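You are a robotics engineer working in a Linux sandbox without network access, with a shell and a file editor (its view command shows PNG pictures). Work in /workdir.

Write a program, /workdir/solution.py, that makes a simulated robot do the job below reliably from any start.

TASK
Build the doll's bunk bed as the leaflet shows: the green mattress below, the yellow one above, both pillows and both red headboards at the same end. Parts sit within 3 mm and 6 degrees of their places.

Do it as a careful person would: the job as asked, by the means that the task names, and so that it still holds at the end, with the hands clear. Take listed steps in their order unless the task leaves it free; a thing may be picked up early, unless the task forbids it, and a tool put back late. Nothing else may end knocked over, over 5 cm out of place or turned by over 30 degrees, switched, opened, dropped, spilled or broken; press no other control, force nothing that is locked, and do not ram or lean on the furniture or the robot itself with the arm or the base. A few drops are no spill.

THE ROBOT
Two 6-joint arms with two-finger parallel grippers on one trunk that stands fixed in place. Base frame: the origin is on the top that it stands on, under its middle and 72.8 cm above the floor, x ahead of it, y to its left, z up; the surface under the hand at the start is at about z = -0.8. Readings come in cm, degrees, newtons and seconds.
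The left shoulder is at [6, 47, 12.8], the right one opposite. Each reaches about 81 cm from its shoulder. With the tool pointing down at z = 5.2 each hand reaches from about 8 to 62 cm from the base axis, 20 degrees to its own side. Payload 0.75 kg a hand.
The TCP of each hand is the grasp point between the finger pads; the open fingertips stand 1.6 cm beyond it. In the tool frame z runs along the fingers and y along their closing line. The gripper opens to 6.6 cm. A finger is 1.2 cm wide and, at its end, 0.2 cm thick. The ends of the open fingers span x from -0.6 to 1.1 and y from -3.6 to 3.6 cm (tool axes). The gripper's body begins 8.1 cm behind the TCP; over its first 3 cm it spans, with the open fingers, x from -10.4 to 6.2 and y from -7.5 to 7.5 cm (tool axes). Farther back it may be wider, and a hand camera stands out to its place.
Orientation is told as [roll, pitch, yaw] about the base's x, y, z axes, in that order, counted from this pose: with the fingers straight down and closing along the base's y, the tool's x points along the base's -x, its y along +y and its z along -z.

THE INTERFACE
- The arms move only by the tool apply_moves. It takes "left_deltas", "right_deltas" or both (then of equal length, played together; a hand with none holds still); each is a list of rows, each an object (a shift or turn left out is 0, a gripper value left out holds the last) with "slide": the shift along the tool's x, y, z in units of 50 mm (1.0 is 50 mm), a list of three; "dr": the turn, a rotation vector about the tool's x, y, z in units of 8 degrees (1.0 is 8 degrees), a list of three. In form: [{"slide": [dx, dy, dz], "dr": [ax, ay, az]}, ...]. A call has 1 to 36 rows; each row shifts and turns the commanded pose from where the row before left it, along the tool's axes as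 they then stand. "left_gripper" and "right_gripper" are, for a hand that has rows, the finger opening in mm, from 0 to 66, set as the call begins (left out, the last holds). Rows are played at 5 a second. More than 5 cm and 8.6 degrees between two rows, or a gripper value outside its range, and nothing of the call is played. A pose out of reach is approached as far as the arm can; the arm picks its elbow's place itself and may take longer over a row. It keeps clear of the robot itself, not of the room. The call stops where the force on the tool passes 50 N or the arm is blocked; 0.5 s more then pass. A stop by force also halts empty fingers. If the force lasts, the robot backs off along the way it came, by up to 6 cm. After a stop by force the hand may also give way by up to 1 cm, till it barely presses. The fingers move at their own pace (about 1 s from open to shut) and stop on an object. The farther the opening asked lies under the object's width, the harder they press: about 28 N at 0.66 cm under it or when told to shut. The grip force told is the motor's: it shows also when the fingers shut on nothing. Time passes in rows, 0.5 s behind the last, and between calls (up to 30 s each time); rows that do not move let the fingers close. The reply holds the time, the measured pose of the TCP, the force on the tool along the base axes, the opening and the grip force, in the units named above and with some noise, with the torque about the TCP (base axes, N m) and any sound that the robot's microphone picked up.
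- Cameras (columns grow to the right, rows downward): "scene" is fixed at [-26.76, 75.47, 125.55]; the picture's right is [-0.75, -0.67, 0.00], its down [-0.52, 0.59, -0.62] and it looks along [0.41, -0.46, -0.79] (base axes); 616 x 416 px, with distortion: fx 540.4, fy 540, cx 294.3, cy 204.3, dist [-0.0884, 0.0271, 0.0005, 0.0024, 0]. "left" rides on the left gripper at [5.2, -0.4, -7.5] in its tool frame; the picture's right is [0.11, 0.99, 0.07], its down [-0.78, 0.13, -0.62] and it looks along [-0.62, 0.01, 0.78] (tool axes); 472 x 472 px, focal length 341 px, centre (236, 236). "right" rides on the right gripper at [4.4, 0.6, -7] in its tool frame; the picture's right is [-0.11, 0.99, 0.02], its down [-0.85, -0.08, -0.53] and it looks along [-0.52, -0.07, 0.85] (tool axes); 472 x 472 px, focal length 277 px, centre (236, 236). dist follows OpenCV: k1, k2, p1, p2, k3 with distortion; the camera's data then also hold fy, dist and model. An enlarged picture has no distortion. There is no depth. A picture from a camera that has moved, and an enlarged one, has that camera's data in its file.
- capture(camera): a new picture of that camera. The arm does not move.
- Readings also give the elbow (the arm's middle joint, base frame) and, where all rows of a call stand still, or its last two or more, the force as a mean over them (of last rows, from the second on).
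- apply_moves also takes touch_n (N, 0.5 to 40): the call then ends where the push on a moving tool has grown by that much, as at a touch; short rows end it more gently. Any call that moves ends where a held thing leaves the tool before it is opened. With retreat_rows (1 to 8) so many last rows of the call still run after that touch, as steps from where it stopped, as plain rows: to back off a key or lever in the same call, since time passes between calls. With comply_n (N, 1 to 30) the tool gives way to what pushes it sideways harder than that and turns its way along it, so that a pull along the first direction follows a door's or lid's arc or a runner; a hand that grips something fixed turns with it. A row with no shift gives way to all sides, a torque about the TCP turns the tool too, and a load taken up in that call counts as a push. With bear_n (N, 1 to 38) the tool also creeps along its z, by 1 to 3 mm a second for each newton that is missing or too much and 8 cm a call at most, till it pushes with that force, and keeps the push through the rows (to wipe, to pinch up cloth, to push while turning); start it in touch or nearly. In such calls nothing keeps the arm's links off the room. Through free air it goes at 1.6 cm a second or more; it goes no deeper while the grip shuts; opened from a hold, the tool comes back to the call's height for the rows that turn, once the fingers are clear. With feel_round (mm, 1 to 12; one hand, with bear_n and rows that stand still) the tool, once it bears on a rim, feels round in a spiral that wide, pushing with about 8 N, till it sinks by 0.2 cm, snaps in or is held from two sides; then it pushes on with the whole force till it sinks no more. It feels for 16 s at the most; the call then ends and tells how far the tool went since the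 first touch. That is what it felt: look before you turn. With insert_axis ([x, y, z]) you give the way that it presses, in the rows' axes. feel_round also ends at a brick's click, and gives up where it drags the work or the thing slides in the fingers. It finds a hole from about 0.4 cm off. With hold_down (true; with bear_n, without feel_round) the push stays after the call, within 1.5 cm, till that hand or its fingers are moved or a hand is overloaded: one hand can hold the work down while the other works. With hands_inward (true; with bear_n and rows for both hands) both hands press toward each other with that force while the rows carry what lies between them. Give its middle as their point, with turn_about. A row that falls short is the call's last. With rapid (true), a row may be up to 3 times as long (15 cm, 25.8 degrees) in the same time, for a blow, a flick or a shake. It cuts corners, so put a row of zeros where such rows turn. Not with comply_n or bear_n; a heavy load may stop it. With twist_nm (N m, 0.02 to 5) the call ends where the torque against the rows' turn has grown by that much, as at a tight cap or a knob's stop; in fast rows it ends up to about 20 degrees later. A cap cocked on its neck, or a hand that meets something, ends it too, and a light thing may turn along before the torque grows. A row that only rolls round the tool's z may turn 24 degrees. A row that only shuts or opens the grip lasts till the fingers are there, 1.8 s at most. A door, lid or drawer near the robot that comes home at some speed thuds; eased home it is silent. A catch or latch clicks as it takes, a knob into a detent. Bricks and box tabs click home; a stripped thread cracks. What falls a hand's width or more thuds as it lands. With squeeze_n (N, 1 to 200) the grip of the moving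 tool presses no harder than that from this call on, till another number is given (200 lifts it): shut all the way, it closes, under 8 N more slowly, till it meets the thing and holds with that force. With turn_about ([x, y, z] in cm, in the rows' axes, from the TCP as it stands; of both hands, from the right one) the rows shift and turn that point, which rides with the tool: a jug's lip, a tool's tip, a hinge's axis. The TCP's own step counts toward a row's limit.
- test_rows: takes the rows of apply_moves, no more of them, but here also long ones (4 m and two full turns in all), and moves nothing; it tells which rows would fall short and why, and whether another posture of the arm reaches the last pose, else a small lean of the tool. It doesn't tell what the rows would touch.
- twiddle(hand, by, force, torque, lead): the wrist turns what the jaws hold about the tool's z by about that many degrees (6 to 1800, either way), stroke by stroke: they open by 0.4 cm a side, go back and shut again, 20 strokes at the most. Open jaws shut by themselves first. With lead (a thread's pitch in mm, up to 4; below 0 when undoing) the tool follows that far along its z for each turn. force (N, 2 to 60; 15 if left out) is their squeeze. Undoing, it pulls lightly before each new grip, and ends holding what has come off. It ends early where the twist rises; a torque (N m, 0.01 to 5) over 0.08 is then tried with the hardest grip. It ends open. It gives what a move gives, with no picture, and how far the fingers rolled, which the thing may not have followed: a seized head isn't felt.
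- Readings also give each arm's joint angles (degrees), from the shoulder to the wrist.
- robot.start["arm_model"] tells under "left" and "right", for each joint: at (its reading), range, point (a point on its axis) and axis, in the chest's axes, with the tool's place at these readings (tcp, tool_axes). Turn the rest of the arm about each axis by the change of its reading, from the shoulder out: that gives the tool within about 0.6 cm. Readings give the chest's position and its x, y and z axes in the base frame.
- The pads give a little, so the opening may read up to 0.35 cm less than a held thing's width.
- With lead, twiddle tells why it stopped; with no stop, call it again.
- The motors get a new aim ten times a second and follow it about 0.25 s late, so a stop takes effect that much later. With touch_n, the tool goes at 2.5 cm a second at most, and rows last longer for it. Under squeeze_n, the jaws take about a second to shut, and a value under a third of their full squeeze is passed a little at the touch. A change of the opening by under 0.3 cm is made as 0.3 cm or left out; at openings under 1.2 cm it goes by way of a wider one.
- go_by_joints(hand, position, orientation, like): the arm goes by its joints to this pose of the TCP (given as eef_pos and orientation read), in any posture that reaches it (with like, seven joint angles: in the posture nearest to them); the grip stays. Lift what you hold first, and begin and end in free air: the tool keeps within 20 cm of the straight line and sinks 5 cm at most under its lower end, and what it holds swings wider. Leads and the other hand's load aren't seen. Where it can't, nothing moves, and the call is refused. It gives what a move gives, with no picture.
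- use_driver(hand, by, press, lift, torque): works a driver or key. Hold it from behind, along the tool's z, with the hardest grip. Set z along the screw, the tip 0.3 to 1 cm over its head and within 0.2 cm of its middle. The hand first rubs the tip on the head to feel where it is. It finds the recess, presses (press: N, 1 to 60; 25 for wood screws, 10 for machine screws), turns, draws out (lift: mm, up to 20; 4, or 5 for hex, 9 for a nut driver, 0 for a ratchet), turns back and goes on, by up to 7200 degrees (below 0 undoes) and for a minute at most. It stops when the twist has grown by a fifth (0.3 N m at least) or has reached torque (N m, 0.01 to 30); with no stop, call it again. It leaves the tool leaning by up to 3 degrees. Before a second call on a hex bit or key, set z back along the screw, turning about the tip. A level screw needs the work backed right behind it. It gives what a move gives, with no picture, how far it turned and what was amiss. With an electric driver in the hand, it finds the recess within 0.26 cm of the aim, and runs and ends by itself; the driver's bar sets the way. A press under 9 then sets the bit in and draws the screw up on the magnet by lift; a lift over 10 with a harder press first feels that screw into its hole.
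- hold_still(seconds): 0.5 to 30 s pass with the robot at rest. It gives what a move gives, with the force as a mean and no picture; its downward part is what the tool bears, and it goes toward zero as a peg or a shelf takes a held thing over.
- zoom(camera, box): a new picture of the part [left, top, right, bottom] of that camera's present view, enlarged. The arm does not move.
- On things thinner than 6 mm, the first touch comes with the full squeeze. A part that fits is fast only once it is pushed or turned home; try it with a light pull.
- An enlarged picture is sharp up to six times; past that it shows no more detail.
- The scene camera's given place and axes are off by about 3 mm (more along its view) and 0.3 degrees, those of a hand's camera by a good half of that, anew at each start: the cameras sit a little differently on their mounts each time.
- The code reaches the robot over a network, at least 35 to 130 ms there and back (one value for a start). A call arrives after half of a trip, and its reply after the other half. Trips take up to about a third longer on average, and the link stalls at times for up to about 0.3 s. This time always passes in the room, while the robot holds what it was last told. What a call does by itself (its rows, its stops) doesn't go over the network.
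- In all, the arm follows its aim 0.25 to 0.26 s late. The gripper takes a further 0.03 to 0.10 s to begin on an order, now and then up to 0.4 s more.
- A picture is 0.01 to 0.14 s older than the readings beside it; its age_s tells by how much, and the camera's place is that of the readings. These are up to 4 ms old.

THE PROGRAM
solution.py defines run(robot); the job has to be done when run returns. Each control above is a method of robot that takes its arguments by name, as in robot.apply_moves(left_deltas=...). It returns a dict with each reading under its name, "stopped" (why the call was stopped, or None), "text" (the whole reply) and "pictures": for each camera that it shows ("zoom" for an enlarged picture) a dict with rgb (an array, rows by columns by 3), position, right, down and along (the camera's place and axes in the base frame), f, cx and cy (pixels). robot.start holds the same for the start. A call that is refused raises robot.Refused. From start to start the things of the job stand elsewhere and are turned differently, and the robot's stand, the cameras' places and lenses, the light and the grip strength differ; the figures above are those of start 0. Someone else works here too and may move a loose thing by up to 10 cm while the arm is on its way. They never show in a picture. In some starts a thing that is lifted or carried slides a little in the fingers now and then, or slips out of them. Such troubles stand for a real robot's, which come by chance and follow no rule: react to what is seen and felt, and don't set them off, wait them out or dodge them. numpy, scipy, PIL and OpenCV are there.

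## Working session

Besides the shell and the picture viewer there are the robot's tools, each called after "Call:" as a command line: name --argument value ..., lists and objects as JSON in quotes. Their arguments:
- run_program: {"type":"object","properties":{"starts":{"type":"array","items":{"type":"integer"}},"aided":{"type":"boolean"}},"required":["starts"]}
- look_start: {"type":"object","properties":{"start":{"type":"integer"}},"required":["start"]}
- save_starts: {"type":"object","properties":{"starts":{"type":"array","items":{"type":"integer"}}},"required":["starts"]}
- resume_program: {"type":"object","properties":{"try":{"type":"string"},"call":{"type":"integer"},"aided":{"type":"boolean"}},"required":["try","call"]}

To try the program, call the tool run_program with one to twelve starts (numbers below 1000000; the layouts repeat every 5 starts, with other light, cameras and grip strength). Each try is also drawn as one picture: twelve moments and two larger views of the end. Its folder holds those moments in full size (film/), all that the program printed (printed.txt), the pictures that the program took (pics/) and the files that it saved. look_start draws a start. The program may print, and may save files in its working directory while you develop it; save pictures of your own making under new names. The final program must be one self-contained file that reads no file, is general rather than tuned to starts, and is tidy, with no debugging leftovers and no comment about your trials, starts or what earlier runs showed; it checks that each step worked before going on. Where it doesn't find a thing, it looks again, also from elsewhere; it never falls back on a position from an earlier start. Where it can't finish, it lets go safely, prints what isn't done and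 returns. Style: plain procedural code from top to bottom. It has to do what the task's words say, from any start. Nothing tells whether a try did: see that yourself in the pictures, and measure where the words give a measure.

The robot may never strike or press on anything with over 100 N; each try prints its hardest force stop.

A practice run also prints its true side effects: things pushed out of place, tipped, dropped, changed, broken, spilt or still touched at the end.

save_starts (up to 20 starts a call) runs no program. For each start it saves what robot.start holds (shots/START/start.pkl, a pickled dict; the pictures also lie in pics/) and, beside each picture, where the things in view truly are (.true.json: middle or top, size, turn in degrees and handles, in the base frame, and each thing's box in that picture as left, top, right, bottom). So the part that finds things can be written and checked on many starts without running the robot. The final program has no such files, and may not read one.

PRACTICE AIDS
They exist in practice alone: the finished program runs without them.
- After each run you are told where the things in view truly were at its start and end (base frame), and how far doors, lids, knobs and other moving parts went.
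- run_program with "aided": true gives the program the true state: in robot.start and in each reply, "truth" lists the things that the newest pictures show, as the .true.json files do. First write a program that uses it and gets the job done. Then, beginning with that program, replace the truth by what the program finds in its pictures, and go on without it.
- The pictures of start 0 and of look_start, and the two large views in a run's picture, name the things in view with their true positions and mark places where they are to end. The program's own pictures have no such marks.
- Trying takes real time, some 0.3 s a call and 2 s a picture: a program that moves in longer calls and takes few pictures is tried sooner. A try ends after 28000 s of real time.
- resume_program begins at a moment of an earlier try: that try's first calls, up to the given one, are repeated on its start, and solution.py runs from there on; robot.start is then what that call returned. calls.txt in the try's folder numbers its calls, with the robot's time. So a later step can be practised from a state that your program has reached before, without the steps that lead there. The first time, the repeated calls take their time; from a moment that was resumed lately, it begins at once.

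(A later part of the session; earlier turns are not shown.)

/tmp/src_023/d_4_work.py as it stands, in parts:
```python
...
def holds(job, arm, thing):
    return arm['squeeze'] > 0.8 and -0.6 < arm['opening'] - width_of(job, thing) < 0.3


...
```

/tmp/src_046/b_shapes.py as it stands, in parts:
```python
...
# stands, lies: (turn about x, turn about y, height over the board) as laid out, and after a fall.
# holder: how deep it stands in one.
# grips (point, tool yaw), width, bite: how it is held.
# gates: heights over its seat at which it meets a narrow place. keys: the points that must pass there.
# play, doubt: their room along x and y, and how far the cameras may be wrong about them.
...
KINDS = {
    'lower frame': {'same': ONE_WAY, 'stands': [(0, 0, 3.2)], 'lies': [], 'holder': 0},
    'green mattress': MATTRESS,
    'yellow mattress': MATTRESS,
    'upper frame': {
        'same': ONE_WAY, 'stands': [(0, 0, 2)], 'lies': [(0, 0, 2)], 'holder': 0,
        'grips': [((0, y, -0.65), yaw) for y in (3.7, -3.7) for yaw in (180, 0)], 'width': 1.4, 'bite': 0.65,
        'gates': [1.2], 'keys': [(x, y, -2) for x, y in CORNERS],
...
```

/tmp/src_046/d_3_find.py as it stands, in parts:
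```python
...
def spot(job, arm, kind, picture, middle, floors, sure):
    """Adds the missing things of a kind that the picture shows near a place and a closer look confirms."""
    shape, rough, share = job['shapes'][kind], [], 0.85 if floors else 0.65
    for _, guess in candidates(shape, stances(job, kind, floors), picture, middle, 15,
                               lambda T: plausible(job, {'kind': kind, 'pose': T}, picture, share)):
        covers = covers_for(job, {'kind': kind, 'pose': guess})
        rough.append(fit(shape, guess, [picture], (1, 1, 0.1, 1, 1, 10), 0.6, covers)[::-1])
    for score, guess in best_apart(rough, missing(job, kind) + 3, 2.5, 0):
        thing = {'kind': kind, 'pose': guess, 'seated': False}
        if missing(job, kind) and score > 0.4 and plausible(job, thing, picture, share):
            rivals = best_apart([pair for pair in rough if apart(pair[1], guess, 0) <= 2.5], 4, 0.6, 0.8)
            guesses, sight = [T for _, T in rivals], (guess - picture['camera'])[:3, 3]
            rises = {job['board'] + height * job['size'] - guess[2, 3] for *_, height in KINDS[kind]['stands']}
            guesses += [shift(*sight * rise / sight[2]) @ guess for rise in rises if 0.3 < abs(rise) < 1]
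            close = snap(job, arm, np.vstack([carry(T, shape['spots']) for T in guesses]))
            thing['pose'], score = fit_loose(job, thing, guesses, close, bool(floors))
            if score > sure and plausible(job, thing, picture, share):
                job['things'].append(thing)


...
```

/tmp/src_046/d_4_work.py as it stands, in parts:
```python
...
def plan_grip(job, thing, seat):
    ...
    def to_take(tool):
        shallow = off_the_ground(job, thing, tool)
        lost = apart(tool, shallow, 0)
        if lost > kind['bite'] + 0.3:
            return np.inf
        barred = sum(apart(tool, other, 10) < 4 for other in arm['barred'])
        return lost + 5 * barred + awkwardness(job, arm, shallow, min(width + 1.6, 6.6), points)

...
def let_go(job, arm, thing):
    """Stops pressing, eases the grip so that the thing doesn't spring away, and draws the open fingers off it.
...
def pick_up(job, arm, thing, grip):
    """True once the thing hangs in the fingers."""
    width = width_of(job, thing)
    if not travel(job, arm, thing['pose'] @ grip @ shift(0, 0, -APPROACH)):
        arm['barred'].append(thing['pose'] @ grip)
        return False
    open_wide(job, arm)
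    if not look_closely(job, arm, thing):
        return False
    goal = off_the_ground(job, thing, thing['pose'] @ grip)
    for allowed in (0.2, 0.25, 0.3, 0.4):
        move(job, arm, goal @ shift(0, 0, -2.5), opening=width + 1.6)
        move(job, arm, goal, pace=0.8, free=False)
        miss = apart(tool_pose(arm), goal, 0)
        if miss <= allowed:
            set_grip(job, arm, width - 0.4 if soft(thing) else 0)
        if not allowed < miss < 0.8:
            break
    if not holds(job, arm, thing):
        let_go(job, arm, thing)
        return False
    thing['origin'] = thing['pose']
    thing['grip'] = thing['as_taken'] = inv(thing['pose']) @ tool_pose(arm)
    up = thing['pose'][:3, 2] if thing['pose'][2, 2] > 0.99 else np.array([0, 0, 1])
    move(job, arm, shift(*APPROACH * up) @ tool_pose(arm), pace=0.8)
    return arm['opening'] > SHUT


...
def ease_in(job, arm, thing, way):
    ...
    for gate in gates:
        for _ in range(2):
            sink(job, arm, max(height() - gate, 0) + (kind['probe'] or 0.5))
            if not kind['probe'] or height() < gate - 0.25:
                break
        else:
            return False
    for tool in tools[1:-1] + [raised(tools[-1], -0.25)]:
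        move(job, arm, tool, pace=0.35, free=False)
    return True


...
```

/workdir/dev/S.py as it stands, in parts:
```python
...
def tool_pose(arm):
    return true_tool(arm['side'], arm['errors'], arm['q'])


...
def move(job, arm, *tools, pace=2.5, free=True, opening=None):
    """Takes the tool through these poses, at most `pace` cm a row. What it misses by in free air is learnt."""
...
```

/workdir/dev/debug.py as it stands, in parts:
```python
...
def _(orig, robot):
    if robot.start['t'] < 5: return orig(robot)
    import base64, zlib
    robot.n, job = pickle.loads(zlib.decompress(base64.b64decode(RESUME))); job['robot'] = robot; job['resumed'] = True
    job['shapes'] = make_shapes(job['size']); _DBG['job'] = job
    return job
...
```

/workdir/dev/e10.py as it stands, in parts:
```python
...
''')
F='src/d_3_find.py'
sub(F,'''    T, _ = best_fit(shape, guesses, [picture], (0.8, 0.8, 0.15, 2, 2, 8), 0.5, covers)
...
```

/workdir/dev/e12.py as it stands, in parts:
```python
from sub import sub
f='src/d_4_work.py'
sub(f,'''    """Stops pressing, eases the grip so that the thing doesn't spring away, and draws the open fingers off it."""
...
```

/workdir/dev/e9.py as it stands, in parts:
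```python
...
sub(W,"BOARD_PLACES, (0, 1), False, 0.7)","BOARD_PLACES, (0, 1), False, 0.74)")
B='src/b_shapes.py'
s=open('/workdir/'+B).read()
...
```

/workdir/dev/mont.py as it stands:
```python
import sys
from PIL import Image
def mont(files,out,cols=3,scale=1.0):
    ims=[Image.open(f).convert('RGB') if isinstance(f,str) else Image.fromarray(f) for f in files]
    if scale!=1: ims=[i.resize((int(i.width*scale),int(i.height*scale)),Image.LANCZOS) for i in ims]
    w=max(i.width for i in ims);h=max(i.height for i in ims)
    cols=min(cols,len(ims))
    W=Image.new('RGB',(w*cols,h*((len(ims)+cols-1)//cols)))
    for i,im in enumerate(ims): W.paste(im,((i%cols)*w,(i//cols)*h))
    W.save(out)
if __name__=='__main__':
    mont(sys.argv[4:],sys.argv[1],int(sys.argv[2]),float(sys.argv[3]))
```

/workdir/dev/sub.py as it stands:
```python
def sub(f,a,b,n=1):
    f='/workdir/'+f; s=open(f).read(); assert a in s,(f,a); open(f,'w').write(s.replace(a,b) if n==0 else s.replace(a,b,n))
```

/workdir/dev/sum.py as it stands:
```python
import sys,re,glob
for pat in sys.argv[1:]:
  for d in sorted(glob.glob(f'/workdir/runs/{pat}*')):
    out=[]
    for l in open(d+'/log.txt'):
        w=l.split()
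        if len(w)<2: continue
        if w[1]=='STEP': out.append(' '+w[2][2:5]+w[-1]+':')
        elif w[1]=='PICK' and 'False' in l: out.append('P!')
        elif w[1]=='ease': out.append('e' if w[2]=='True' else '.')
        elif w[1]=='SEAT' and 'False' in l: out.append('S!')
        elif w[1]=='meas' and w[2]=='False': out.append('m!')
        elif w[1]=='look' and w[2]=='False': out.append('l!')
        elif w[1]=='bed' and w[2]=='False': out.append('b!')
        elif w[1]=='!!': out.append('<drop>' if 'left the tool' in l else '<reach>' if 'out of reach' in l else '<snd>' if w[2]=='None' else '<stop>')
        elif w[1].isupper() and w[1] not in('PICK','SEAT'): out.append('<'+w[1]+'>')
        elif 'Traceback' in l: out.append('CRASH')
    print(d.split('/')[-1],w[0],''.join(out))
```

```bash
cd /workdir; python3 dev/sum.py 046; awk '/STEP \(.upper/{f=1} f{n++; print} n>70{exit}' runs/046_start81/log.txt | cut -c1-200
```

```text
046_start78 [1321/93]  gre68:<drop>e pos102:e pos138:e pos175:e pos211:e upp247:e sla291:..e sla352:e.e sla423:e yel464:<drop>e gua499:e lad541:e
046_start79 [1484/105]  gre89:<drop>e pos124:e pos160:e pos199:e pos235:e upp271:e sla316:eeeeS! sla417:e sla457:e sla498:e yel537:<drop>e<drop><drop> gua573:e lad613:e
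046_start80 [1364/132]  gre75:<drop>e pos110:e pos150:e pos187:e pos224:e upp263:e sla306:e sla347:e sla389:e yel428:<drop>e gua464:.e lad513:<FORGET>l!P! lad516:e
046_start81 [1068/96]  gre72:e<drop> pos104:e pos143:ee pos196:e pos233:e upp274:<drop><FORGET> upp296:P! upp317:P! upp336:P! upp355:P! upp374:P! upp393:P! upp412:P!
046_start82 [1263/82]  gre72:<drop><drop>e pos107:e pos144:e pos183:e pos220:e upp260:e sla305:..e sla366:e sla406:e yel450:<drop>e gua486:e lad526:e
046_start83 [1629/106]  gre69:<drop>e pos104:e pos140:e pos176:e pos216:e upp255:e sla301:e sla342:..e..<PUTBACK> sla437:e sla477:.e yel526:<drop>e gua567:.e lad620:e
046_start84 [1301/92]  gre70:<drop>e pos105:e pos143:e pos183:e pos222:e upp261:e sla307:e sla353:.e sla406:e yel448:<drop>e gua485:.e lad541:e
046_start85 [1480/137]  gre75:<drop>eb! pos117:e pos154:e pos191:e pos229:e upp269:<FORGET>l!P! upp277:e sla367:e sla410:ee sla471:e yel510:<drop>e gua545:e lad586:e
046_start86 [1486/101]  gre67:e pos99:e pos139:e pos176:e pos214:e upp250:e sla293:.e sla344:e sla388:e yel429:<drop>e gua465:.........e lad602:e
046_start87 [1262/106]  gre73:e pos108:e pos148:e pos184:ee pos238:e upp276:e sla323:e sla364:e sla405:e yel444:<drop>e gua479:e lad518:e
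[736/80] STEP ('upper frame', 'lower frame', (0, 0, 9.2)) call 274
[742/81]     move l [21.6 6.9 27.9] [21.6 13.2 27.9] [6.5 13.2 27.9] miss [0.08 -0.05 0.03] [-0.2 0 0.3] F [-2.4, -6.5, 2.1] t 479.2
[743/81]   bed True #137:0.91 [0.01 0 0 0 0 0.41]
[745/81]   bed True #139:0.88 [0 -0.01 0 0 0 -0.38]
[746/81] plan upper frame (0.83, 'left', 'lean', -5) [-43 -57 89 7 62 -125]
[753/81]     move l [37.5 20.7 27.9] [37.5 20.7 6] miss [0.04 0.03 0.08] [-0.2 -0.3 0.3] F [0.5, -0.9, 3.4] t 488.3
[754/82]   look True #141:0.80,0.42,0.80,0.80,0.52 [-0.07 0.13 -0.2 0.29 -0.14 -0.12]
[755/82]     move l [37.6 20.9 4.8] miss [0.01 0.04 -0.01] [0.2 0.3 0.2] F [0.1, -0.9, 1.9] t 490.2
[757/82]     move l [37.6 21.1 2.3] miss [-0.03 -0.05 -0.02] [0.2 0.2 -0.1] F [-0.7, -0.8, 2.9] t 492.4
[761/82]     grip 0 1.3 33.2
[764/82]     move l [37.7 21 5.8] miss [0.03 -0.04 -0.11] [0 0.3 -0.4] F [-0.4, 0.5, -5.2] t 497.3
[764/82] PICK upper frame True 1.3
[768/82] !! stopped in row 6 (left hand): the held thing left the tool; the commanded pose is now the measured one ['t: 499.8', "left joints allow a turn about the tool's z of: [290.0, -50.0]", 'stopp
[768/82]     move l [37.7 21 16] [21 -1.1 16] miss [16.62 22.08 -3.36] [0.6 -0.1 177.7] F [0.2, -0.8, -0.3] t 499.8
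[768/82] FORGET upper frame [33.98 21.26 12.4]
[774/82]     grip 3.74 3.7 0.0
[776/82]     move l [37.6 20.7 16.2] miss [-0.02 -0.03 -0.3] [0 0.3 -0.3] F [1.4, 1.0, -3.6] t 511.3
[778/82]     grip 6.6 6.6 0.1
[778/82] STEP ('upper frame', 'lower frame', (0, 0, 9.2)) call 296
[783/82]     move l [37.5 20.7 27.9] [6.5 13.1 27.9] miss [0.06 -0.1 -0.2] [0 0.3 0] F [-1.2, -5.4, 2.7] t 520.5
[784/82]   bed True #143:0.92 [-0.01 0.01 0 0 0 0.38]
[786/82]   bed True #145:0.90 [0.01 -0.01 0 0 0 -0.41]
[791/82]     move l [6.6 13.1 30.3] [30.9 21.4 30.3] miss [-0.07 -0.03 -0.17] [0.3 0.1 -0.2] F [-5.1, 4.3, -5.1] t 526.2
[804/89] spot upper frame #148:0.24,0.33,0.27,0.80,0.50 -> [36.3 21.1 2.2 0.4 -0.3 -96.8]
[804/89] plan upper frame (0.81, 'left', 'lean', -5) [-41 -54 84 8 63 -122]
[810/89]     move l [39.7 20.5 30.2] [39.7 20.5 6] miss [0 -0.05 0] [-0.1 -0.1 0.2] F [1.5, -1.3, 3.2] t 540.4
[811/90]   look True #149:0.80,0.40,0.80,0.79,0.51 [-0.03 0.09 -0.2 -0.37 0.13 -0.02]
[813/90]     move l [39.9 20.6 4.8] miss [0.07 -0.01 0.01] [-0.1 0 0] F [1.1, -1.1, 3.6] t 542.3
[815/90]     move l [39.9 20.9 2.3] miss [0.07 -0.11 1.05] [-0.3 -0.4 -0.2] F [-6.1, 2.9, 23.6] t 544.5
[822/90]     grip 5.15 5.1 0.1
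[824/90]     move l [39.8 20.5 6.9] miss [-0.01 -0.16 -0.04] [-0.1 0.1 -0.4] F [-0.2, -0.7, -4.0] t 555.8
[826/90]     grip 6.6 6.6 0.2
[826/90] PICK upper frame False 6.6
[826/90] STEP ('upper frame', 'lower frame', (0, 0, 9.2)) call 317
[832/90]     move l [39.8 20.3 27.9] [6.5 13.2 27.9] miss [0.02 -0.08 -0.01] [0.3 0 0] F [-2.5, -5.0, 2.7] t 565.3
[833/90]   bed True #150:0.91 [0.01 0.01 0 0 0 0.42]
[835/90]   bed True #152:0.89 [-0.01 -0.01 0 0 0 -0.41]
[836/90] plan upper frame (0.81, 'left', 'lean', -5) [-41 -54 84 8 63 -122]
[843/90]     move l [39.9 20.6 27.9] [39.9 20.6 5.8] miss [-0.06 -0.11 -0.11] [0.1 0 0.1] F [0.9, -2.1, 3.4] t 575.2
[844/91]   look True #154:0.78,0.78,0.78,0.78,0.50 [-0.01 -0.02 -0.05 -0.11 0.02 0]
[845/91]     move l [39.9 20.7 4.8] miss [0 -0.03 -0.04] [-0.1 0 -0.2] F [-0.2, -0.1, 2.2] t 577.1
[848/91]     move l [39.9 20.9 2.3] miss [0.09 -0.15 1.08] [-0.5 -0.4 -0.2] F [-5.9, 2.9, 25.2] t 579.3
[868/91]     grip 5.15 5.15 0.0
[871/91]     move l [39.8 20.4 6.9] miss [0.06 -0.16 0.08] [-0.1 0.1 -0.3] F [-0.5, -0.4, -3.7] t 590.6
[873/91]     grip 6.6 6.6 0.0
[873/91] PICK upper frame False 6.6
[873/91] STEP ('upper frame', 'lower frame', (0, 0, 9.2)) call 336
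[879/91]     move l [39.8 20.2 27.9] [6.5 13.2 27.9] miss [0.09 0.08 0.14] [0 0 0] F [-1.7, -6.2, 3.5] t 600.1
[880/91]   bed True #155:0.92 [0.02 -0.02 0 0 0 0.41]
[881/91]   bed True #157:0.90 [-0.02 0.01 0 0 0 -0.42]
[882/91] plan upper frame (0.81, 'left', 'lean', -5) [-41 -54 84 8 63 -122]
[890/91]     move l [39.8 20.6 28] [39.8 20.6 5.8] miss [-0.04 -0.03 0.01] [0.1 0.1 -0.1] F [0.1, -0.5, 3.0] t 610.0
[891/92]   look True #159:0.79,0.79,0.79,0.79,0.51 [0.01 0.02 0.03 0 0 -0.03]
[893/92]     move l [39.9 20.6 4.8] miss [-0.06 0.05 0] [-0.1 0.1 0] F [0.2, -0.8, 3.1] t 611.9
[895/92]     move l [39.9 20.9 2.3] miss [0.02 -0.13 1.07] [-0.6 -0.4 -0.1] F [-5.7, 3.5, 24.7] t 614.2
[903/92]     grip 5.15 5.08 0.0
[906/92]     move l [39.6 20.4 6.9] miss [-0.05 -0.15 -0.07] [-0.1 0.1 -0.3] F [-0.5, -0.4, -3.4] t 625.4
[908/92]     grip 6.6 6.55 0.2
[908/92] PICK upper frame False 6.55
[908/92] STEP ('upper frame', 'lower frame', (0, 0, 9.2)) call 355
[913/92]     move l [39.6 20.3 27.9] [6.5 13.2 27.9] miss [0.07 -0.03 -0.09] [-0.1 -0.1 -0.1] F [-2.3, -5.6, 2.8] t 635.0
[914/92]   bed True #160:0.92 [-0.01 0.03 0 0 0 0.42]
[916/92]   bed True #162:0.89 [0 -0.02 0 0 0 -0.41]
[917/92] plan upper frame (0.81, 'left', 'lean', -5) [-41 -54 84 8 63 -122]
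[924/92]     move l [39.9 20.5 27.8] [39.9 20.5 5.8] miss [-0.15 -0.02 -0.09] [0.1 0 0.1] F [0.4, -1.4, 2.6] t 645.0
[925/93]   look True #164:0.77,0.77,0.77,0.77,0.50 [0.02 0.01 0.02 0.15 -0.03 -0.01]
[926/93]     move l [39.9 20.6 4.8] miss [-0.03 0.08 -0.09] [-0.1 0.1 0.2] F [1.7, -1.2, 2.6] t 646.9
[928/93]     move l [39.9 20.8 2.3] miss [-0.06 -0.08 1.06] [-0.5 -0.3 0] F [-5.3, 2.5, 22.9] t 649.2
[947/93]     grip 5.2 5.17 0.1
[952/93]     move l [39.6 20.5 6.9] miss [-0.03 -0.01 0.05] [-0.2 0.2 -0.2] F [0.3, 0.5, -4.2] t 660.4
[954/93]     grip 6.6 6.6 0.0
```

```bash
cd /workdir && python3 dev/dv.py 046_start81 3 0.85 141 147 149 >/dev/null; grep -B8 -A14 'FORGET' runs/046_start85/log.txt | grep -v ' move ' | cut -c1-200; grep -A60 'call 277' runs/046_start85/log.txt | grep -v ' move ' | cut -c1-200 | head -30; grep -B6 -A8 'FORGET' runs/046_start80/log.txt | grep -v ' move ' | cut -c1-200;
```

```text
[636/64]     grip 6.6 6.55 0.0
[639/64] SEAT post True #132:0.89,0.88,0.88 [-0.02 -0.03 0.03 -0.03 0.13 0.04]
[639/64] STEP ('upper frame', 'lower frame', (0, 0, 9.2)) call 269
[645/64]   bed True #136:0.93 [0.09 0.07 0 0 0 0.25]
[646/65]   bed True #138:0.75 [-0.08 -0.07 0 0 0 -0.25]
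[648/65] plan upper frame (0.23, 'left', 'lean', -5) [-48 -75 117 -1 43 52]
[656/66] FORGET upper frame [30.1 23.9 2.04]
[656/66]   look False #140:0.07,0.10,0.01,0.03,0.02 [0 0 0 0 0 0]
[656/66] PICK upper frame False 6.55
[656/66] STEP ('upper frame', 'lower frame', (0, 0, 9.2)) call 277
[666/66]   bed True #141:0.89 [0.05 0.06 0 0 0 0.25]
[667/66]   bed True #143:0.75 [-0.05 -0.06 0 0 0 -0.25]
[711/76] spot upper frame #150:0.28,0.31,0.33,0.77,0.49 ->
[656/66] STEP ('upper frame', 'lower frame', (0, 0, 9.2)) call 277
[666/66]   bed True #141:0.89 [0.05 0.06 0 0 0 0.25]
[667/66]   bed True #143:0.75 [-0.05 -0.06 0 0 0 -0.25]
[711/76] spot upper frame #150:0.28,0.31,0.33,0.77,0.49 ->
[784/96] spot upper frame #159:0.37,0.36,0.31,0.77,0.53 ->
[806/106] spot upper frame #161:0.31,0.13,0.25,0.80,0.47 ->
[844/115] spot upper frame #166:0.30,0.21,0.30,0.83,0.53 -> [22.6 27.6 2 0.4 0.2 89]
[845/116] plan upper frame (0.17, 'left', 'lean', -5) [-56 -88 133 -1 39 41]
[852/117]   look True #167:0.13,0.28,0.26,0.34,0.27 [-0.01 0.03 -0.04 -0.05 -0.14 0.15]
[857/117]     grip 0 1.26 33.3
[860/117] PICK upper frame True 1.26
[874/117]   meas True 1.26 #169:92,0.79 n1:0.78 d [0.2 0.1 0.1 -0.2 0.1 0] off [0.12 -0.11 3.63 -0.33 -0.12 0.41] reg [-0.04 0.06 0.01]
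[880/118]   meas True 1.26 #173:91,0.80 n1:0.79 d [0 0 0 0 0 0] off [-0.14 0.01 1.92 0.08 -0.03 -0.19] reg [-0.03 0.05 0.01]
[894/118]   ease True draws 3 [0.05 0.01 1.55] [0.03 -0.02 0.33] end [-0.06 -0.05 -0.04]
[898/118]   meas True 1.26 #177:75,0.75 n1:0.84 d [0 0 0 0.2 0.2 -0.2] off [-0.03 -0.06 -0.01 0 -0.05 0.09] reg [-0.03 0.06 0.04]
[915/118]     grip 3.71 3.7 0.1
[919/118]     grip 6.6 6.6 0.0
[922/119] SEAT upper frame True #181:0.86,0.66,0.66 [-0.04 -0.04 0.02 0.13 0.1 -0.09]
[922/119] STEP ('slat', 'upper frame', (5, 0, -1.2)) call 367
[922/119] plan slat (0.85, 'right', 'lean', -10) [58 -76 119 -12 44 61]
[923/119] plan slat (0.95, 'right', 'lean', -10) [61 -72 114 -8 41 31]
[923/119] plan slat (3.49, 'right', 'lean', -30) [77 -64 108 -40 48 104]
[934/119]   look True #185:0.90,0.90,0.90,0.90,0.90 [0.03 -0.05 0.08 -0.39 2.49 0.21]
[1192/99]     grip 6.6 6.55 0.1
[1196/99] SEAT guard rail True #239:0.78,0.78,0.78 [-0.1 -0.14 -0.13 -0.38 0.16 0.03]
[1196/99] STEP ('ladder', 'upper frame', (-4.5, 4.78, 0)) call 513
[1196/99] plan ladder (1.59, 'right', 'lean', -5) [27 -68 82 -2 82 152]
[1207/100] FORGET ladder [40.65 -29.73 11.69]
[1207/100]   look False #243:0.12,0.03,0.03,0.02,0.04 [0 0 0 0 0 0]
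[1207/100] PICK ladder False 6.55
[1207/100] STEP ('ladder', 'upper frame', (-4.5, 4.78, 0)) call 516
[1237/114] spot ladder #245:0.26,0.25,0.26,0.75,0.61 ->
[1268/129] spot ladder #247:0.20,0.16,0.22,0.80,0.56 -> [38.7 -27 11.7 2 2.3 95.8]
[1268/129] plan ladder (1.35, 'right', 'lean', -5) [31 -73 88 0 72 25]
```

View /workdir/pics/m.png

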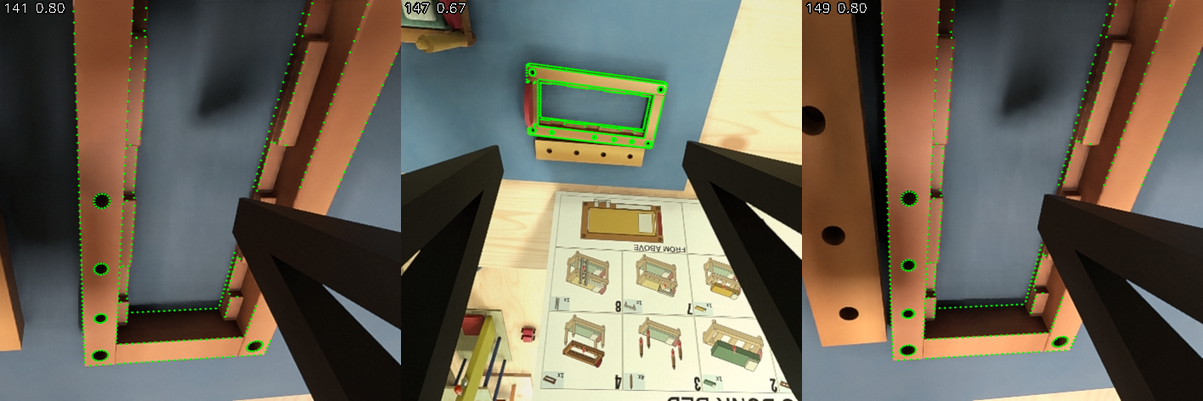

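```bash
cd /workdir && awk '/call 316/{f=1} /call 457/{exit} f{print}' runs/046_start79/log.txt | grep -v ' move ' | cut -c10-200; echo;  awk '/call 342/{f=1} /call 437/{exit} f{print}' runs/046_start83/log.txt | grep -v ' move ' | cut -c10-200; grep -B3 -A3 'bed False' runs/046_start85/log.txt | cut -c1-200
```

```text
STEP ('slat', 'upper frame', (5, 0, -1.2)) call 316
plan slat (1.52, 'right', 'lean', -20) [68 -79 125 -25 45 93]
plan slat (1.51, 'right', 'lean', -20) [71 -74 119 -24 42 92]
plan slat (2.56, 'right', 'lean', -25) [76 -65 108 -29 51 102]
  look True #161:0.92,0.93,0.79,0.25,0.92 [-0.21 0.2 0.1 -0.18 -1.85 -0.01]
    grip 0 1.65 23.3
PICK slat True 1.65
  meas True 1.65 #163:67,0.86 n1:0.83 d [0 0 0 -0.2 -0.3 0] off [0.15 0.2 4.33 -0.2 -11.84 -0.03] reg [-0.02 -0.06 0.01]
  meas True 1.65 #167:66,0.85 n1:0.85 d [0 0 0 0.4 0.2 0] off [0.08 -0.1 2.58 -0.04 -11.81 -0.27] reg [0.02 -0.12 0.02]
  ease True draws 5 [-0.04 -0.03 1.91] [-0.02 -0.04 1.15] [-0.07 -0.04 0.34] end [0.1 0.05 0.49]
  bed True #173:0.72 [0.19 -0.02 0 0 0 -0.21]
  meas True 1.65 #171:76,0.72 n1:0.91 d [0 0 0 -1.6 -0.6 0.2] off [-0.31 0.11 0.59 -0.96 -7.11 0.83] reg [-0.01 0.01 0.1]
  bed True #177:0.88 [-0.17 0.01 0 0 0 0.23]
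  meas True 1.65 #175:69,0.88 n1:0.84 d [0 0 0 0.6 0.9 0.1] off [0.33 -0.04 2.51 0.95 -11.32 -0.28] reg [0.01 -0.05 0.08]
  ease True draws 5 [0 -0.01 1.76] [-0.08 0 0.99] [-0.12 0.02 0.23] end [0.11 0.08 0.47]
  bed True #181:0.83 [0.1 0 0 0 0 -0.22]
  meas True 1.65 #179:77,0.83 n1:0.91 d [0 0 0 -1.4 -0.6 0.1] off [-0.22 0.09 0.59 -0.71 -7.08 0.77] reg [0 0.04 0.12]
  bed True #185:0.86 [-0.11 0 0 0 0 0.17]
  meas True 1.65 #183:69,0.86 n1:0.87 d [0 0 0 1.1 0.8 0] off [0.21 -0.04 2.58 0.81 -11.15 -0.55] reg [0.03 -0.03 0.1]
  ease True draws 4 [0.06 0.01 2.12] [0.08 -0.01 1.33] [0.12 -0.02 1.02] [0.04 0 0.19] end [0.06 0 0.4]
  meas True 1.65 #187:87,0.85 n1:0.90 d [0 0.1 0 -0.8 0.1 0.3] off [-0.08 0.01 0.5 -0.32 -6.37 0.07] reg [-0.04 -0.04 0.09]
  meas True 1.65 #191:81,0.83 n1:0.82 d [0 0 0 0.8 0 -0.1] off [0.11 0.19 2.55 0.2 -11.02 -0.02] reg [-0.04 -0.03 0.1]
  ease True draws 5 [-0.05 0.01 2.14] [-0.05 0 1.22] [0 0.01 0.44] [0.05 0.01 0.27] end [0.2 0.05 0.01]
  meas True 1.65 #195:91,0.79 n1:0.82 d [0 0 0 0 0.4 -0.2] off [-0.01 0.02 0.13 0.06 -5.45 0.32] reg [-0.06 -0.04 0.08]
    grip 2.43 2.42 0.0
    grip 3.5 3.5 0.0
    grip 6.6 6.61 0.1
SEAT slat False #199:0.89,0.69,0.53 [0.05 0.04 0.24 -0.06 -15.52 0.54]
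STEP ('slat', 'upper frame', (5, 0, -1.2)) call 417
plan slat (2.18, 'right', 'lean', -20) [68 -79 125 -25 45 93]
plan slat (1.07, 'left', 'lean', 0) [-65 -52 62 3 94 -69]
plan slat (3.31, 'right', 'lean', -30) [78 -65 109 -36 52 109]
  look True #207:0.91,0.91,0.91,0.91,0.91 [0.01 0.01 -0.05 -0.85 1.45 0.09]
     grip 0 1.65 22.7
 PICK slat True 1.65
   bed True #208:0.91 [-0.02 -0.08 0 0 0 -0.01]
   meas True 1.65 #209:71,0.92 n1:0.93 d [-0.1 0 -0.1 2.2 -0.6 0.5] off [-0.02 -0.05 4.29 -0.41 -9.77 -0.44] reg [-0.02 0.1 0]
   meas True 1.65 #213:74,0.91 n1:0.83 d [0 0 0 0.7 0.2 -0.1] off [0.06 -0.15 2.53 -0.01 -11.12 0.03] reg [0.01 0.09 0.01]
   ease True draws 3 [-0.04 -0.02 1.94] [-0.04 0.02 1.03] [-0.03 0.06 0.24] end [-0.03 0.03 0.06]
   bed True #219:0.78 [-0.27 0 0 0 0 0.48]
   meas True 1.65 #217:73,0.78 n1:0.72 d [0.1 0 0.1 0.1 -0.7 0.3] off [0 0.03 0.09 -0.99 -4.31 -0.76] reg [-0.03 0.06 0.03]
     grip 2.43 2.42 0.0
     grip 4.5 4.51 0.1
   bed True #223:0.90 [0.24 0.02 0 0 0 -0.48]
 SEAT slat True #221:0.78,0.82,0.85 [-0.07 0.06 0.03 0.16 -0.14 0.16]

STEP ('slat', 'upper frame', (0, 0, -1.2)) call 342
plan slat (2.49, 'right', 'lean', -25) [84 -69 110 -35 52 103]
plan slat (0.23, 'right', 'lean', -5) [68 -85 127 -8 47 60]
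    grip 6.6 6.57 0.0
  look True #165:0.89,0.89,0.89,0.89,0.89 [-0.08 -0.01 0.03 0.52 1.14 0.26]
    grip 0 1.61 20.4
PICK slat True 1.61
  meas True 1.61 #167:81,0.84 n1:0.83 d [0.1 -0.2 -0.1 -1.1 -0.2 0.4] off [0.01 0.26 4.39 0.09 -13.05 -0.31] reg [0.05 -0.06 -0.01]
  meas True 1.61 #171:79,0.84 n1:0.87 d [0 0 0 -0.2 0.3 0.2] off [0.13 0.05 2.55 0.12 -12.4 -0.25] reg [0.04 -0.05 0.02]
  ease False draws 4 [-0.04 -0.04 1.77] [0.02 -0.07 1.36] [0.02 -0.05 1.27] end [0.45 -0.05 1.37]
  meas True 1.61 #175:79,0.84 n1:0.82 d [0 0 0 0.1 -3 -0.2] off [0.19 -0.02 2.59 -3.03 -12.02 0.02] reg [0.03 -0.04 0]
  ease False draws 3 [0.03 -0.01 1.78] [0.06 -0.03 1.39] [0.08 -0.04 1.29] end [0.51 -0.04 1.39]
  meas True 1.61 #179:77,0.84 n1:0.83 d [0.1 0 0 0.3 -3.1 0.1] off [0.26 0.08 2.55 -3.06 -11.86 -0.3] reg [0.04 -0.05 0.02]
  ease True draws 5 [0 0.05 1.85] [0 0.04 0.77] [-0.01 0.05 0.22] end [0.08 -0.04 0.21]
  meas True 1.61 #183:73,0.79 n1:0.89 d [0.2 0 -0.1 -0.5 -5.2 0.1] off [-0.08 0.04 0.36 -5.34 -5.89 -0.33] reg [0 -0.06 -0.02]
  meas True 1.61 #187:74,0.84 n1:0.78 d [0 0 0 0.5 0.5 0] off [0.09 -0.02 2.06 0.54 -11.08 -0.02] reg [0.02 -0.07 -0.01]
   ease False draws 4 [-0.05 -0.04 1.81] [0.01 -0.06 1.27] [0.05 -0.06 1.01] [0.07 -0.03 0.75] [0.09 -0.03 0.75] end [0.52 -0.03 0.86]
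   meas True 1.61 #191:82,0.85 n29:0.81 d [0.3 0 -0.1 0.2 -11.6 -0.2] off [0.16 0.15 2.47 -11.46 -11.73 -0.46] reg [0.03 -0.13 0]
   ease False draws 3 [0.05 -0.03 1.81] [0.06 0 1.22] [0.08 0.02 0.74] [0.08 0.03 0.74] end [0.51 0.03 0.85]
   meas True 1.61 #195:73,0.86 n29:0.87 d [0.3 0 -0.2 0.3 -12.5 -0.1] off [0.12 -0.01 2.5 -12.45 -11.49 -0.9] reg [0.03 -0.08 -0.02]
 PUTBACK slat
     grip 4.09 4.09 0.2
     grip 6.6 6.57 0.1
[345/49]     grip 6.05 6.08 0.2
[348/49]     move l [25.4 2.4 8.5] miss [0.11 -0.01 -0.05] [-0.1 0 0.1] F [0.0, -1.3, -4.3] t 223.3
[349/49]     grip 6.6 6.57 0.1
[354/49]   bed False #57:0.51 #58:0.52 #59:0.50 [0 0 0 0 0 0]
[356/49]     move l [25.5 2.4 12.4] miss [0.08 -0.07 0.05] [0 0.1 0] F [-0.6, -0.2, -3.4] t 228.0
[358/50] SEAT green mattress True #55: [-0.14 -0.04 -0.07 0.48 -0.15 0.05]
[358/50] STEP ('post', 'lower frame', (-8.2, -3.7, 3.6)) call 117
```

```bash
cd /workdir && python3 dev/dv.py 046_start85 3 0.85 56 57 138 >/dev/null; cat src/c_vision.py | sed -n 1,218p
```

```text
# ---------------------------------------------------------------- seeing


def camera_pose(shot):
    u, _, vt = np.linalg.svd(np.column_stack([shot['right'], shot['down'], shot['along']]))
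    return pose(u @ vt, shot['position'])


def make_picture(shot, camera, covers=()):
    """A picture with its camera's true pose; covers are the (shape, pose) pairs that may hide things,
    full_tint is the share of a thing that has to be of the right colour."""
    rgb = cv2.GaussianBlur(shot['rgb'].astype(np.float32), (0, 0), 0.9)
    grey = rgb.mean(2)
    tone = np.dstack([grey, 0.8 * (rgb[..., 0] - rgb[..., 2]), 1.6 * (rgb[..., 1] - grey)])
    return {'rgb': rgb, 'tone': tone, 'camera': camera, 'f': shot['f'], 'covers': list(covers), 'full_tint': 0.85,
            'centre': np.array([shot['cx'], shot['cy']]) - 0.5, 'size': np.array(grey.shape[::-1])}


def project(picture, points):
    seen = (points - picture['camera'][:3, 3]) @ picture['camera'][:3, :3]
    return seen[..., :2] / np.maximum(seen[..., 2:], 1e-3) * picture['f'] + picture['centre']


def pixels_per_cm(picture, points):
    return picture['f'] / np.median(norm(points - picture['camera'][:3, 3], axis=1))


def in_frame(picture, pixels):
    return ((pixels > 3) & (pixels < picture['size'] - 4)).all(-1)


def colour_match(colour, rgb):
    """From 0 to 1: how well these pixels can be of that colour."""
    red, green, blue = np.moveaxis(np.log(rgb + 6), -1, 0)
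    redness, warmth, greenness = red - green, red - blue, green - (red + blue) / 2
    margins = {'wood': (warmth - 0.36, redness + 0.05, 0.8 - redness, green - blue - 0.12),
               'yellow': (redness + warmth / 2 - 0.17, warmth - 0.34, 0.45 - redness, greenness + 0.02),
               'green': (0.14 - redness - warmth / 2, greenness - 0.03, green - blue + 0.02),
               'red': (redness - 0.48, redness - greenness - 0.55),
               'white': (0.5 - warmth, warmth + 0.27, 0.22 - greenness, green - 3.9)}[colour]
    return np.clip(0.5 + np.min(margins, 0) / 0.08, 0, 1)


def hidden_by(shape, eye, points):
    """Which points the shape hides from the eye, all in the shape's frame."""
    ways = eye - points + 1e-9
    boxes, slack = shape['boxes'], 0.6 * shape['boxes'][:, 6:] + 0.01
    a = (boxes[:, 0:6:2] + slack - points[:, None]) / ways[:, None]
    b = (boxes[:, 1:6:2] - slack - points[:, None]) / ways[:, None]
    enter, leave = np.minimum(a, b).max(2), np.maximum(a, b).min(2)
    hidden = ((leave > enter) & (leave > 0) & (enter < 1)).any(1)
    for x, y, radius, z0, z1 in shape['rods']:
        off, flat = points[:, :2] - (x, y), (ways[:, :2] ** 2).sum(1)
        nearest = -(off * ways[:, :2]).sum(1) / flat
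        half = np.sqrt(np.maximum(nearest ** 2 - ((off ** 2).sum(1) - (radius - 0.02) ** 2) / flat, 0))
        a, b = (z0 + 0.01 - points[:, 2]) / ways[:, 2], (z1 - 0.01 - points[:, 2]) / ways[:, 2]
        enter, leave = np.maximum(nearest - half, np.minimum(a, b)), np.minimum(nearest + half, np.maximum(a, b))
        hidden |= (leave > enter) & (leave > 0) & (enter < 1)
    return hidden


def visible(picture, points, covers):
    shown = in_frame(picture, project(picture, points))
    for shape, T in covers + picture['covers']:
        back = inv(T)
        shown[shown] = ~hidden_by(shape, carry(back, picture['camera'][:3, 3]), carry(back, points[shown]))
    return shown


def outline(shape, eye):
    """The edges that face the eye, a row for each point: place, direction, and 1 if on the silhouette."""
    core, way, a, b = (shape['edges'][:, i:i + 3] for i in (0, 3, 6, 9))
    view, rounding = unit(eye - core), shape['edges'][:, 12:]
    facing = np.array([(a * view).sum(1), (b * view).sum(1)])
    crease = facing.min(0) > 0
    way = way * np.sign((np.cross(way, view) * (a + b)).sum(1))[:, None]
    out = unit(np.where(crease[:, None], a + b, np.cross(way, view)))
    keep = np.where(crease, (facing.min(0) > 0.12) & (rounding[:, 0] < 0.2), facing.max(0) > 0)
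    rows = [np.c_[core + out * rounding, way, ~crease][keep]]
    rings = [hole for hole in shape['holes'] if unit(eye - hole[:3])[2] > 0.25]
    for x, y, radius, z0, z1 in shape['rods']:
        towards = eye[:2] - (x, y)
        graze = np.degrees(np.arccos(min(1, radius / norm(towards))))
        for sign in (-1, 1):
            flank = (x, y) + radius * turn(0, 0, heading(towards) + sign * graze)[:2, 0]
            rows.append([(*flank, z, 0, 0, sign, 1) for z in spaced(z0 + 0.1, z1 - 0.1, 0.18)])
        if radius > 0.5:
            rings += [np.array([x, y, z, radius]) for z in (z0, z1)]
    return np.vstack(rows + [np.c_[ring[:3] + RING * ring[3], RING_WAY, np.zeros(len(RING))] for ring in rings])


def seen_edges(shape, T, picture, covers, every=1):
    """The edge points that the picture should show: places, pixels, outward normals, silhouette flags."""
    rows = outline(shape, carry(inv(T), picture['camera'][:3, 3]))[::every]
    rows = rows[visible(picture, carry(T, rows[:, :3]), [(shape, T)] + covers)]
    points = carry(T, rows[:, :3])
    pixels = project(picture, points)
    along = unit(project(picture, carry(T, rows[:, :3] + 0.01 * rows[:, 3:6])) - pixels)
    return points, pixels, along[:, ::-1] * (-1, 1), rows[:, 6] > 0


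def rarity(normals):
    """Weights that make the short sides of an outline count nearly as much as the long ones."""
    direction = np.round(heading(normals.T) / 22.5).astype(int) % 16
    count = np.bincount(direction, minlength=16)
    return 1 / np.sqrt(count + np.roll(count, 1) + np.roll(count, -1) + 4)[direction]


def nearby_edges(picture, pixels, normals, reach):
    """The three strongest edges along each normal: their offsets in pixels and their strengths."""
    line = pixels[:, None] + normals[:, None] * np.arange(-reach - 1, reach + 2)[:, None]
    profile = np.mean([cv2.remap(picture['tone'], (line + side * normals[:, None, ::-1] * (-1, 1)).astype(np.float32),
                                 None, cv2.INTER_LINEAR, borderMode=cv2.BORDER_REPLICATE)
                       for side in (-2.7, -0.9, 0.9, 2.7)], 0)
    slope = norm(profile[:, 2:] - profile[:, :-2], axis=2) / 2
    middle = slope[:, 1:-1]
    peaks = middle * ((middle >= slope[:, :-2]) & (middle > slope[:, 2:]) & (middle > 2))
    best, row = np.argsort(-peaks, 1)[:, :3], np.arange(len(pixels))[:, None]
    a, b, c = (slope[row, best + i] for i in range(3))
    offsets = best + 1 - reach + np.clip(0.5 * (a - c) / np.minimum(a - 2 * b + c, -1e-6), -0.5, 0.5)
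    return offsets, peaks[row, best]


def agreement(shape, T, pictures, covers):
    """From 0 to 1: how well the pictures show the shape's edges and colours at this pose."""
    hits, weights, matches = [0], [1.0], {}
    for picture in pictures:
        points, pixels, normals, rim = seen_edges(shape, T, picture, covers)
        if len(points) <= 5:
            continue
        slack = max(1.0, shape['slack'] * pixels_per_cm(picture, points))
        offsets, strengths = nearby_edges(picture, pixels, normals, int(2 * slack) + 2)
        clear = np.clip((strengths - 1.5) / np.where(rim, 4, 1.5)[:, None], 0, 1)
        clear *= np.minimum(2.5 * strengths / (strengths[:, :1] + 1e-9), 1)
        hits.extend((clear * (np.abs(offsets) < slack)).max(1))
        weights.extend(rarity(normals) * np.where(rim, 1, 0.4))
        spots = carry(T, shape['spots'])
        shown = visible(picture, spots, [(shape, T)] + covers)
        u, v = project(picture, spots[shown]).round().astype(int).T
        for colour in set(shape['colours'][shown]):
            rgb = picture['rgb'][v, u][shape['colours'][shown] == colour]
            matches.setdefault(colour, []).extend(colour_match(colour, rgb))
    shares = [np.sqrt(len(match)) for match in matches.values()]
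    tint = np.dot(shares, [np.mean(match) for match in matches.values()]) / (sum(shares) + 1e-9)
    headboard = np.mean(matches.get('red', []) + [0, 1])
    return np.average(hits, weights=weights) * min(tint / pictures[0]['full_tint'], 0.7 + 0.7 * headboard, 1)


def fit(shape, guess, pictures, spread, reach=0.5, covers=(), about=None):
    """Fits a shape's edges to pictures, from up to `reach` off. `spread` tells how far the guess may be wrong
    along and round the axes of `about`. Gives the pose and its agreement with the pictures."""
    about = shift(*carry(guess, shape['middle'])) if about is None else about
    six, stiffness, covers, T = np.zeros(6), 1 / np.square(spread), list(covers), guess
    for reach in [r for r in (reach, 0.6 * reach, 0.35 * reach) if r > 0.1] + [0.1, 0.08]:
        sightings = []
        for picture in pictures:
            points, pixels, normals, rim = seen_edges(shape, T, picture, covers)
            if len(points) > 5:
                span = max(4, int(reach * pixels_per_cm(picture, points)))
                offsets, strengths = nearby_edges(picture, pixels, normals, span)
                weights = np.minimum(strengths / 8, 1) * np.sqrt(strengths / (strengths[:, :1] + 1e-9))
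                sightings.append((picture, carry(inv(T), points), pixels, normals, span, offsets,
                                  weights * np.where(rim, 1, 0.4)[:, None]))
        for width in (0.6, 0.45, 0.3, 0.2):
            hessian, pull = np.diag(stiffness), -stiffness * six
            for picture, own, pixels, normals, span, offsets, weights in sightings:
                points, sigma = carry(T, own), max(0.8, span * width)
                misses = offsets - ((project(picture, points) - pixels) * normals).sum(1)[:, None]
                likely = weights * np.exp(-0.5 * (misses / sigma) ** 2)
                seen = carry(inv(picture['camera']), points)
                slope = np.c_[normals, -(normals * seen[:, :2]).sum(1) / seen[:, 2]] * picture['f'] / seen[:, 2:]
                slope = slope @ picture['camera'][:3, :3].T @ about[:3, :3]
                J = np.c_[slope, np.radians(np.cross(carry(inv(about), points) - six[:3], slope))]
                weighted = J.T * (0.3 * likely.max(1) / sigma ** 2)
                hessian = hessian + weighted @ J
                pull = pull + weighted @ misses[np.arange(len(own)), likely.argmax(1)]
            six = six + np.linalg.solve(hessian, pull)
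            T = about @ from_six(six) @ inv(about) @ guess
    return T, agreement(shape, T, pictures, covers)


def search_maps(picture):
    """Maps of the nearness of edges, one for each of eight directions."""
    if 'maps' not in picture:
        dx, dy = (cv2.Sobel(picture['tone'], -1, i, 1 - i, scale=1 / 8) for i in (1, 0))
        maps = []
        for c, s, _ in RING[:8]:
            strength = np.clip((norm(c * dx + s * dy, axis=2) - 1.3 * norm(c * dy - s * dx, axis=2) - 2) / 6, 0, 1)
            maps.append(cv2.GaussianBlur(cv2.dilate(strength.astype(np.float32), np.ones((5, 5))), (0, 0), 1.3))
        picture['maps'] = {'edges': np.array(maps)}
        for colour in ('wood', 'yellow', 'green', 'red', 'white'):
            picture['maps'][colour] = cv2.blur(colour_match(colour, picture['rgb']), (3, 3))
    return picture['maps']


def sweep(shape, T, picture, shifts):
    """Roughly how well the shape at T matches the picture after each of these shifts."""
    maps = search_maps(picture)

    def look_up(points, aside=0):
        pixels = project(picture, points + shifts[:, None]) + aside
        pixels = np.clip(pixels, 0, picture['size'] - 1).round().astype(int)
        return pixels[..., 1], pixels[..., 0]

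    points, _, normals, rim = seen_edges(shape, T, picture, [], 1 + len(shape['edges']) // 250)
    points, normals = points[rim], normals[rim]
    every = 1 + len(shape['spots']) // 150
    spots, colours = carry(T, shape['spots'][::every]), shape['colours'][::every]
    shown = visible(picture, spots, [(shape, T)])
    if len(points) < 20 or shown.sum() < 8:
        return np.zeros(len(shifts))
    direction = np.round(heading(normals.T) / 22.5).astype(int) % 8
    aside, main = 0.25 * pixels_per_cm(picture, points) * normals, maps[shape['colours'][0]]
    contrast = main[look_up(points, -aside)] - main[look_up(points, aside)]
    edges = np.average(0.6 * maps['edges'][(direction, *look_up(points))] + 0.4 * contrast, 1, rarity(normals))
    patches = [maps[colour][look_up(spots[shown & (colours == colour)])] for colour in set(colours[shown])]
    return edges * np.average([patch.mean(1) for patch in patches], 0, [np.sqrt(patch.shape[1]) for patch in patches])
```

View /workdir/pics/m.png

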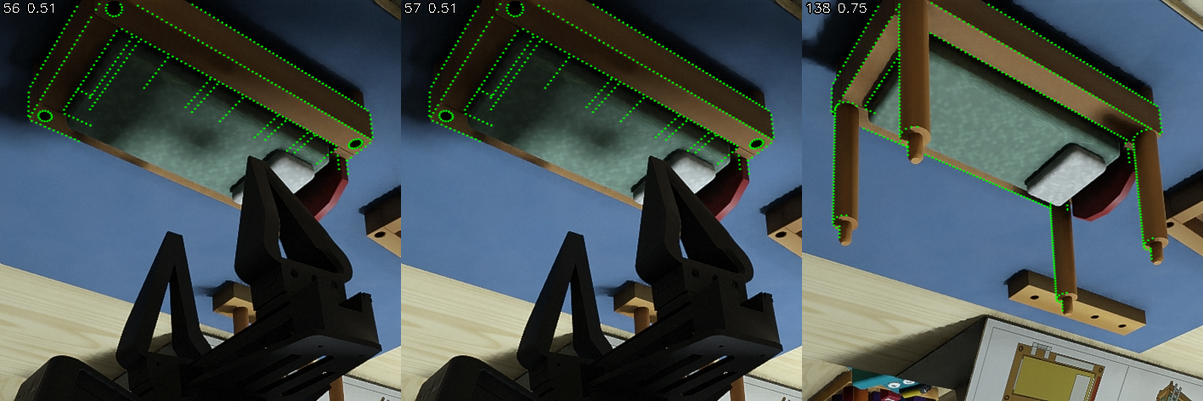

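```bash
cd /workdir/dev && cat > e13.py <<'EOF'
from sub import sub
f='src/d_4_work.py'
sub(f,'''        move(job, arm, tool, pace=0.35, free=False)
    return True''','''        move(job, arm, tool, pace=0.35, free=False)
    thing['pose'] = tool_pose(arm) @ inv(thing['grip'])
    return True''')
sub(f,'''    if not holds(job, arm, thing):
        let_go(job, arm, thing)
        return False
    thing['origin']''','''    if not holds(job, arm, thing):
        arm['barred'].append(goal)
        let_go(job, arm, thing)
        return False
    thing['origin']''')
sub(f,'''    """True once the thing hangs in the fingers."""''','''    """True once the thing hangs in the fingers. A grip that fails is noted, so that another is tried next."""''')
sub(f,'lost + 5 * barred','lost + 3 * barred')
sub('src/d_3_find.py',"if score > sure and plausible","if score > sure - KINDS[kind].get('allowance', 0) and plausible")
sub('src/b_shapes.py',"""'lies': [(0, 0, 2)], 'holder': 0,
""","""'lies': [(0, 0, 2)], 'holder': 0, 'allowance': 0.08,
""")
sub('src/b_shapes.py',"""# holder: how deep it stands in one.
""","""# holder: how deep it stands in one.
# allowance: how much poorer a match will do, as nothing else looks like it.
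""")
EOF
python3 e13.py && cd /workdir && sed -i "s/job\['shapes'\] = make_shapes(job\['size'\]); _DBG\['job'\] = job/job['shapes'] = make_shapes(job['size']); _DBG['job'] = job; [a.setdefault('barred', []) for a in job['arms'].values()]/" dev/debug.py && dev/res.sh 046_start81 296 6; sed -n '/^def candidates/,$p' src/c_vision.py
```

```text
def candidates(shape, stances, picture, middle, radius, allowed=lambda T: True):
    """Likely poses of a shape within `radius` of a place; stances are its poses over the origin."""
    steps = spaced(-3, 3, 0.4)
    shifts = np.array([(x, y, 0) for x in steps for y in steps])
    tiles = 6 * np.arange(-np.ceil(radius / 6 - 0.5), np.ceil(radius / 6 - 0.5) + 1)
    main_colour, scored = search_maps(picture)[shape['colours'][0]], []
    for x, y in product(middle[0] + tiles, middle[1] + tiles):
        poses = [shift(x, y, 0) @ stance for stance in stances]
        areas = [cv2.contourArea(cv2.convexHull(np.float32(project(picture, carry(T, shape['spots']))))) for T in poses]
        for T, area in zip(poses, areas):
            pixels = project(picture, carry(T, shape['spots'][::len(shape['spots']) // 20]) + shifts[::4, None])
            u, v = np.moveaxis(np.clip(pixels, 0, picture['size'] - 1).astype(int), -1, 0)
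            if (main_colour[v, u] * in_frame(picture, pixels)).mean(1).max() > 0.45:
                # Seen edge-on, a shape also matches a mere piece of the real thing.
                scores = sweep(shape, T, picture, shifts) * (area / max(areas)) ** 0.25
                for _ in range(2):
                    best = scores.argmax()
                    scored.append((scores[best], shift(*shifts[best]) @ T))
                    scores = scores * (norm(shifts - shifts[best], axis=1) > 1.5)
    return best_apart([(score, T) for score, T in scored if score > 0.22 and allowed(T)], 20, 1.0, 0.8)


def best_fit(shape, guesses, pictures, *settings):
    return max((fit(shape, guess, pictures, *settings) for guess in guesses), key=lambda pair: pair[1])
```

Call:
resume_program --try "046_start81" --call 296

```text
start 81: the program ran to its end; ended at 648 s after 73 calls; force stops 0; side effects: none; picture: runs/047_start81/film.png
truly, at the start (base frame, cm): bed post middle [42.7, 25.9, 5.2], turned -1.0 degrees; bed post middle [42.4, 22.1, 5.2], turned 104.0 degrees; bed post middle [42.1, 18.2, 5.2], turned -67.0 degrees; bed post middle [41.8, 14.4, 5.2], turned -43.0 degrees; upper bunk frame middle [33.8, 21.0, 2.5], turned 84.0 degrees; bed slat middle [19.5, -16.7, 1.3], turned -95.0 degrees; bed slat middle [19.1, -21.5, 1.3], turned 85.0 degrees; bed slat middle [18.7, -26.3, 1.3], turned 85.0 degrees; green mattress middle [22.1, 21.8, 1.5], turned -95.0 degrees; yellow mattress middle [21.5, -34.8, 1.5], turned -5.0 degrees; guard rail middle [32.7, -21.2, 2.5], turned 85.0 degrees; bunk ladder middle [32.7, -33.3, 7.4], turned -95.0 degrees; lower bunk frame middle [24.1, -1.1, 3.1], turned -95.0 degrees; blue work board middle [31.4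, -1.7, 0.8], turned -95.0 degrees; leaflet middle [61.0, 34.6, 12.6], turned -95.0 degrees
truly, at the end (base frame, cm): bed post middle [27.2, -9.4, 6.8], turned -48.0 degrees; bed post middle [28.2, 6.4, 6.8], turned 59.0 degrees; bed post middle [20.1, -9.0, 6.8], turned -99.0 degrees; bed post middle [21.1, 6.8, 6.8], turned -69.0 degrees; upper bunk frame middle [24.1, -1.3, 12.6], turned -94.0 degrees; bed slat middle [19.5, -16.7, 1.3], turned -95.0 degrees; bed slat middle [19.1, -21.5, 1.3], turned 85.0 degrees; bed slat middle [18.7, -26.3, 1.3], turned 85.0 degrees; green mattress middle [24.1, -1.2, 3.8], turned -94.0 degrees; yellow mattress middle [21.5, -34.8, 1.5], turned -5.0 degrees; guard rail middle [32.7, -21.2, 2.5], turned 85.0 degrees; bunk ladder middle [32.7, -33.3, 7.4], turned -95.0 degrees; lower bunk frame middle [24.1, -1.3, 3.1], turned -93.0 degrees; blue work board middle [31.4, -1.7, 0.8], turned -95.0 degrees
truly, parts that move: toy till eight key slides from 0 (shut) to 3 (open) mm: -0 at the start, -0 to -0 on the way, -0 at the end
```

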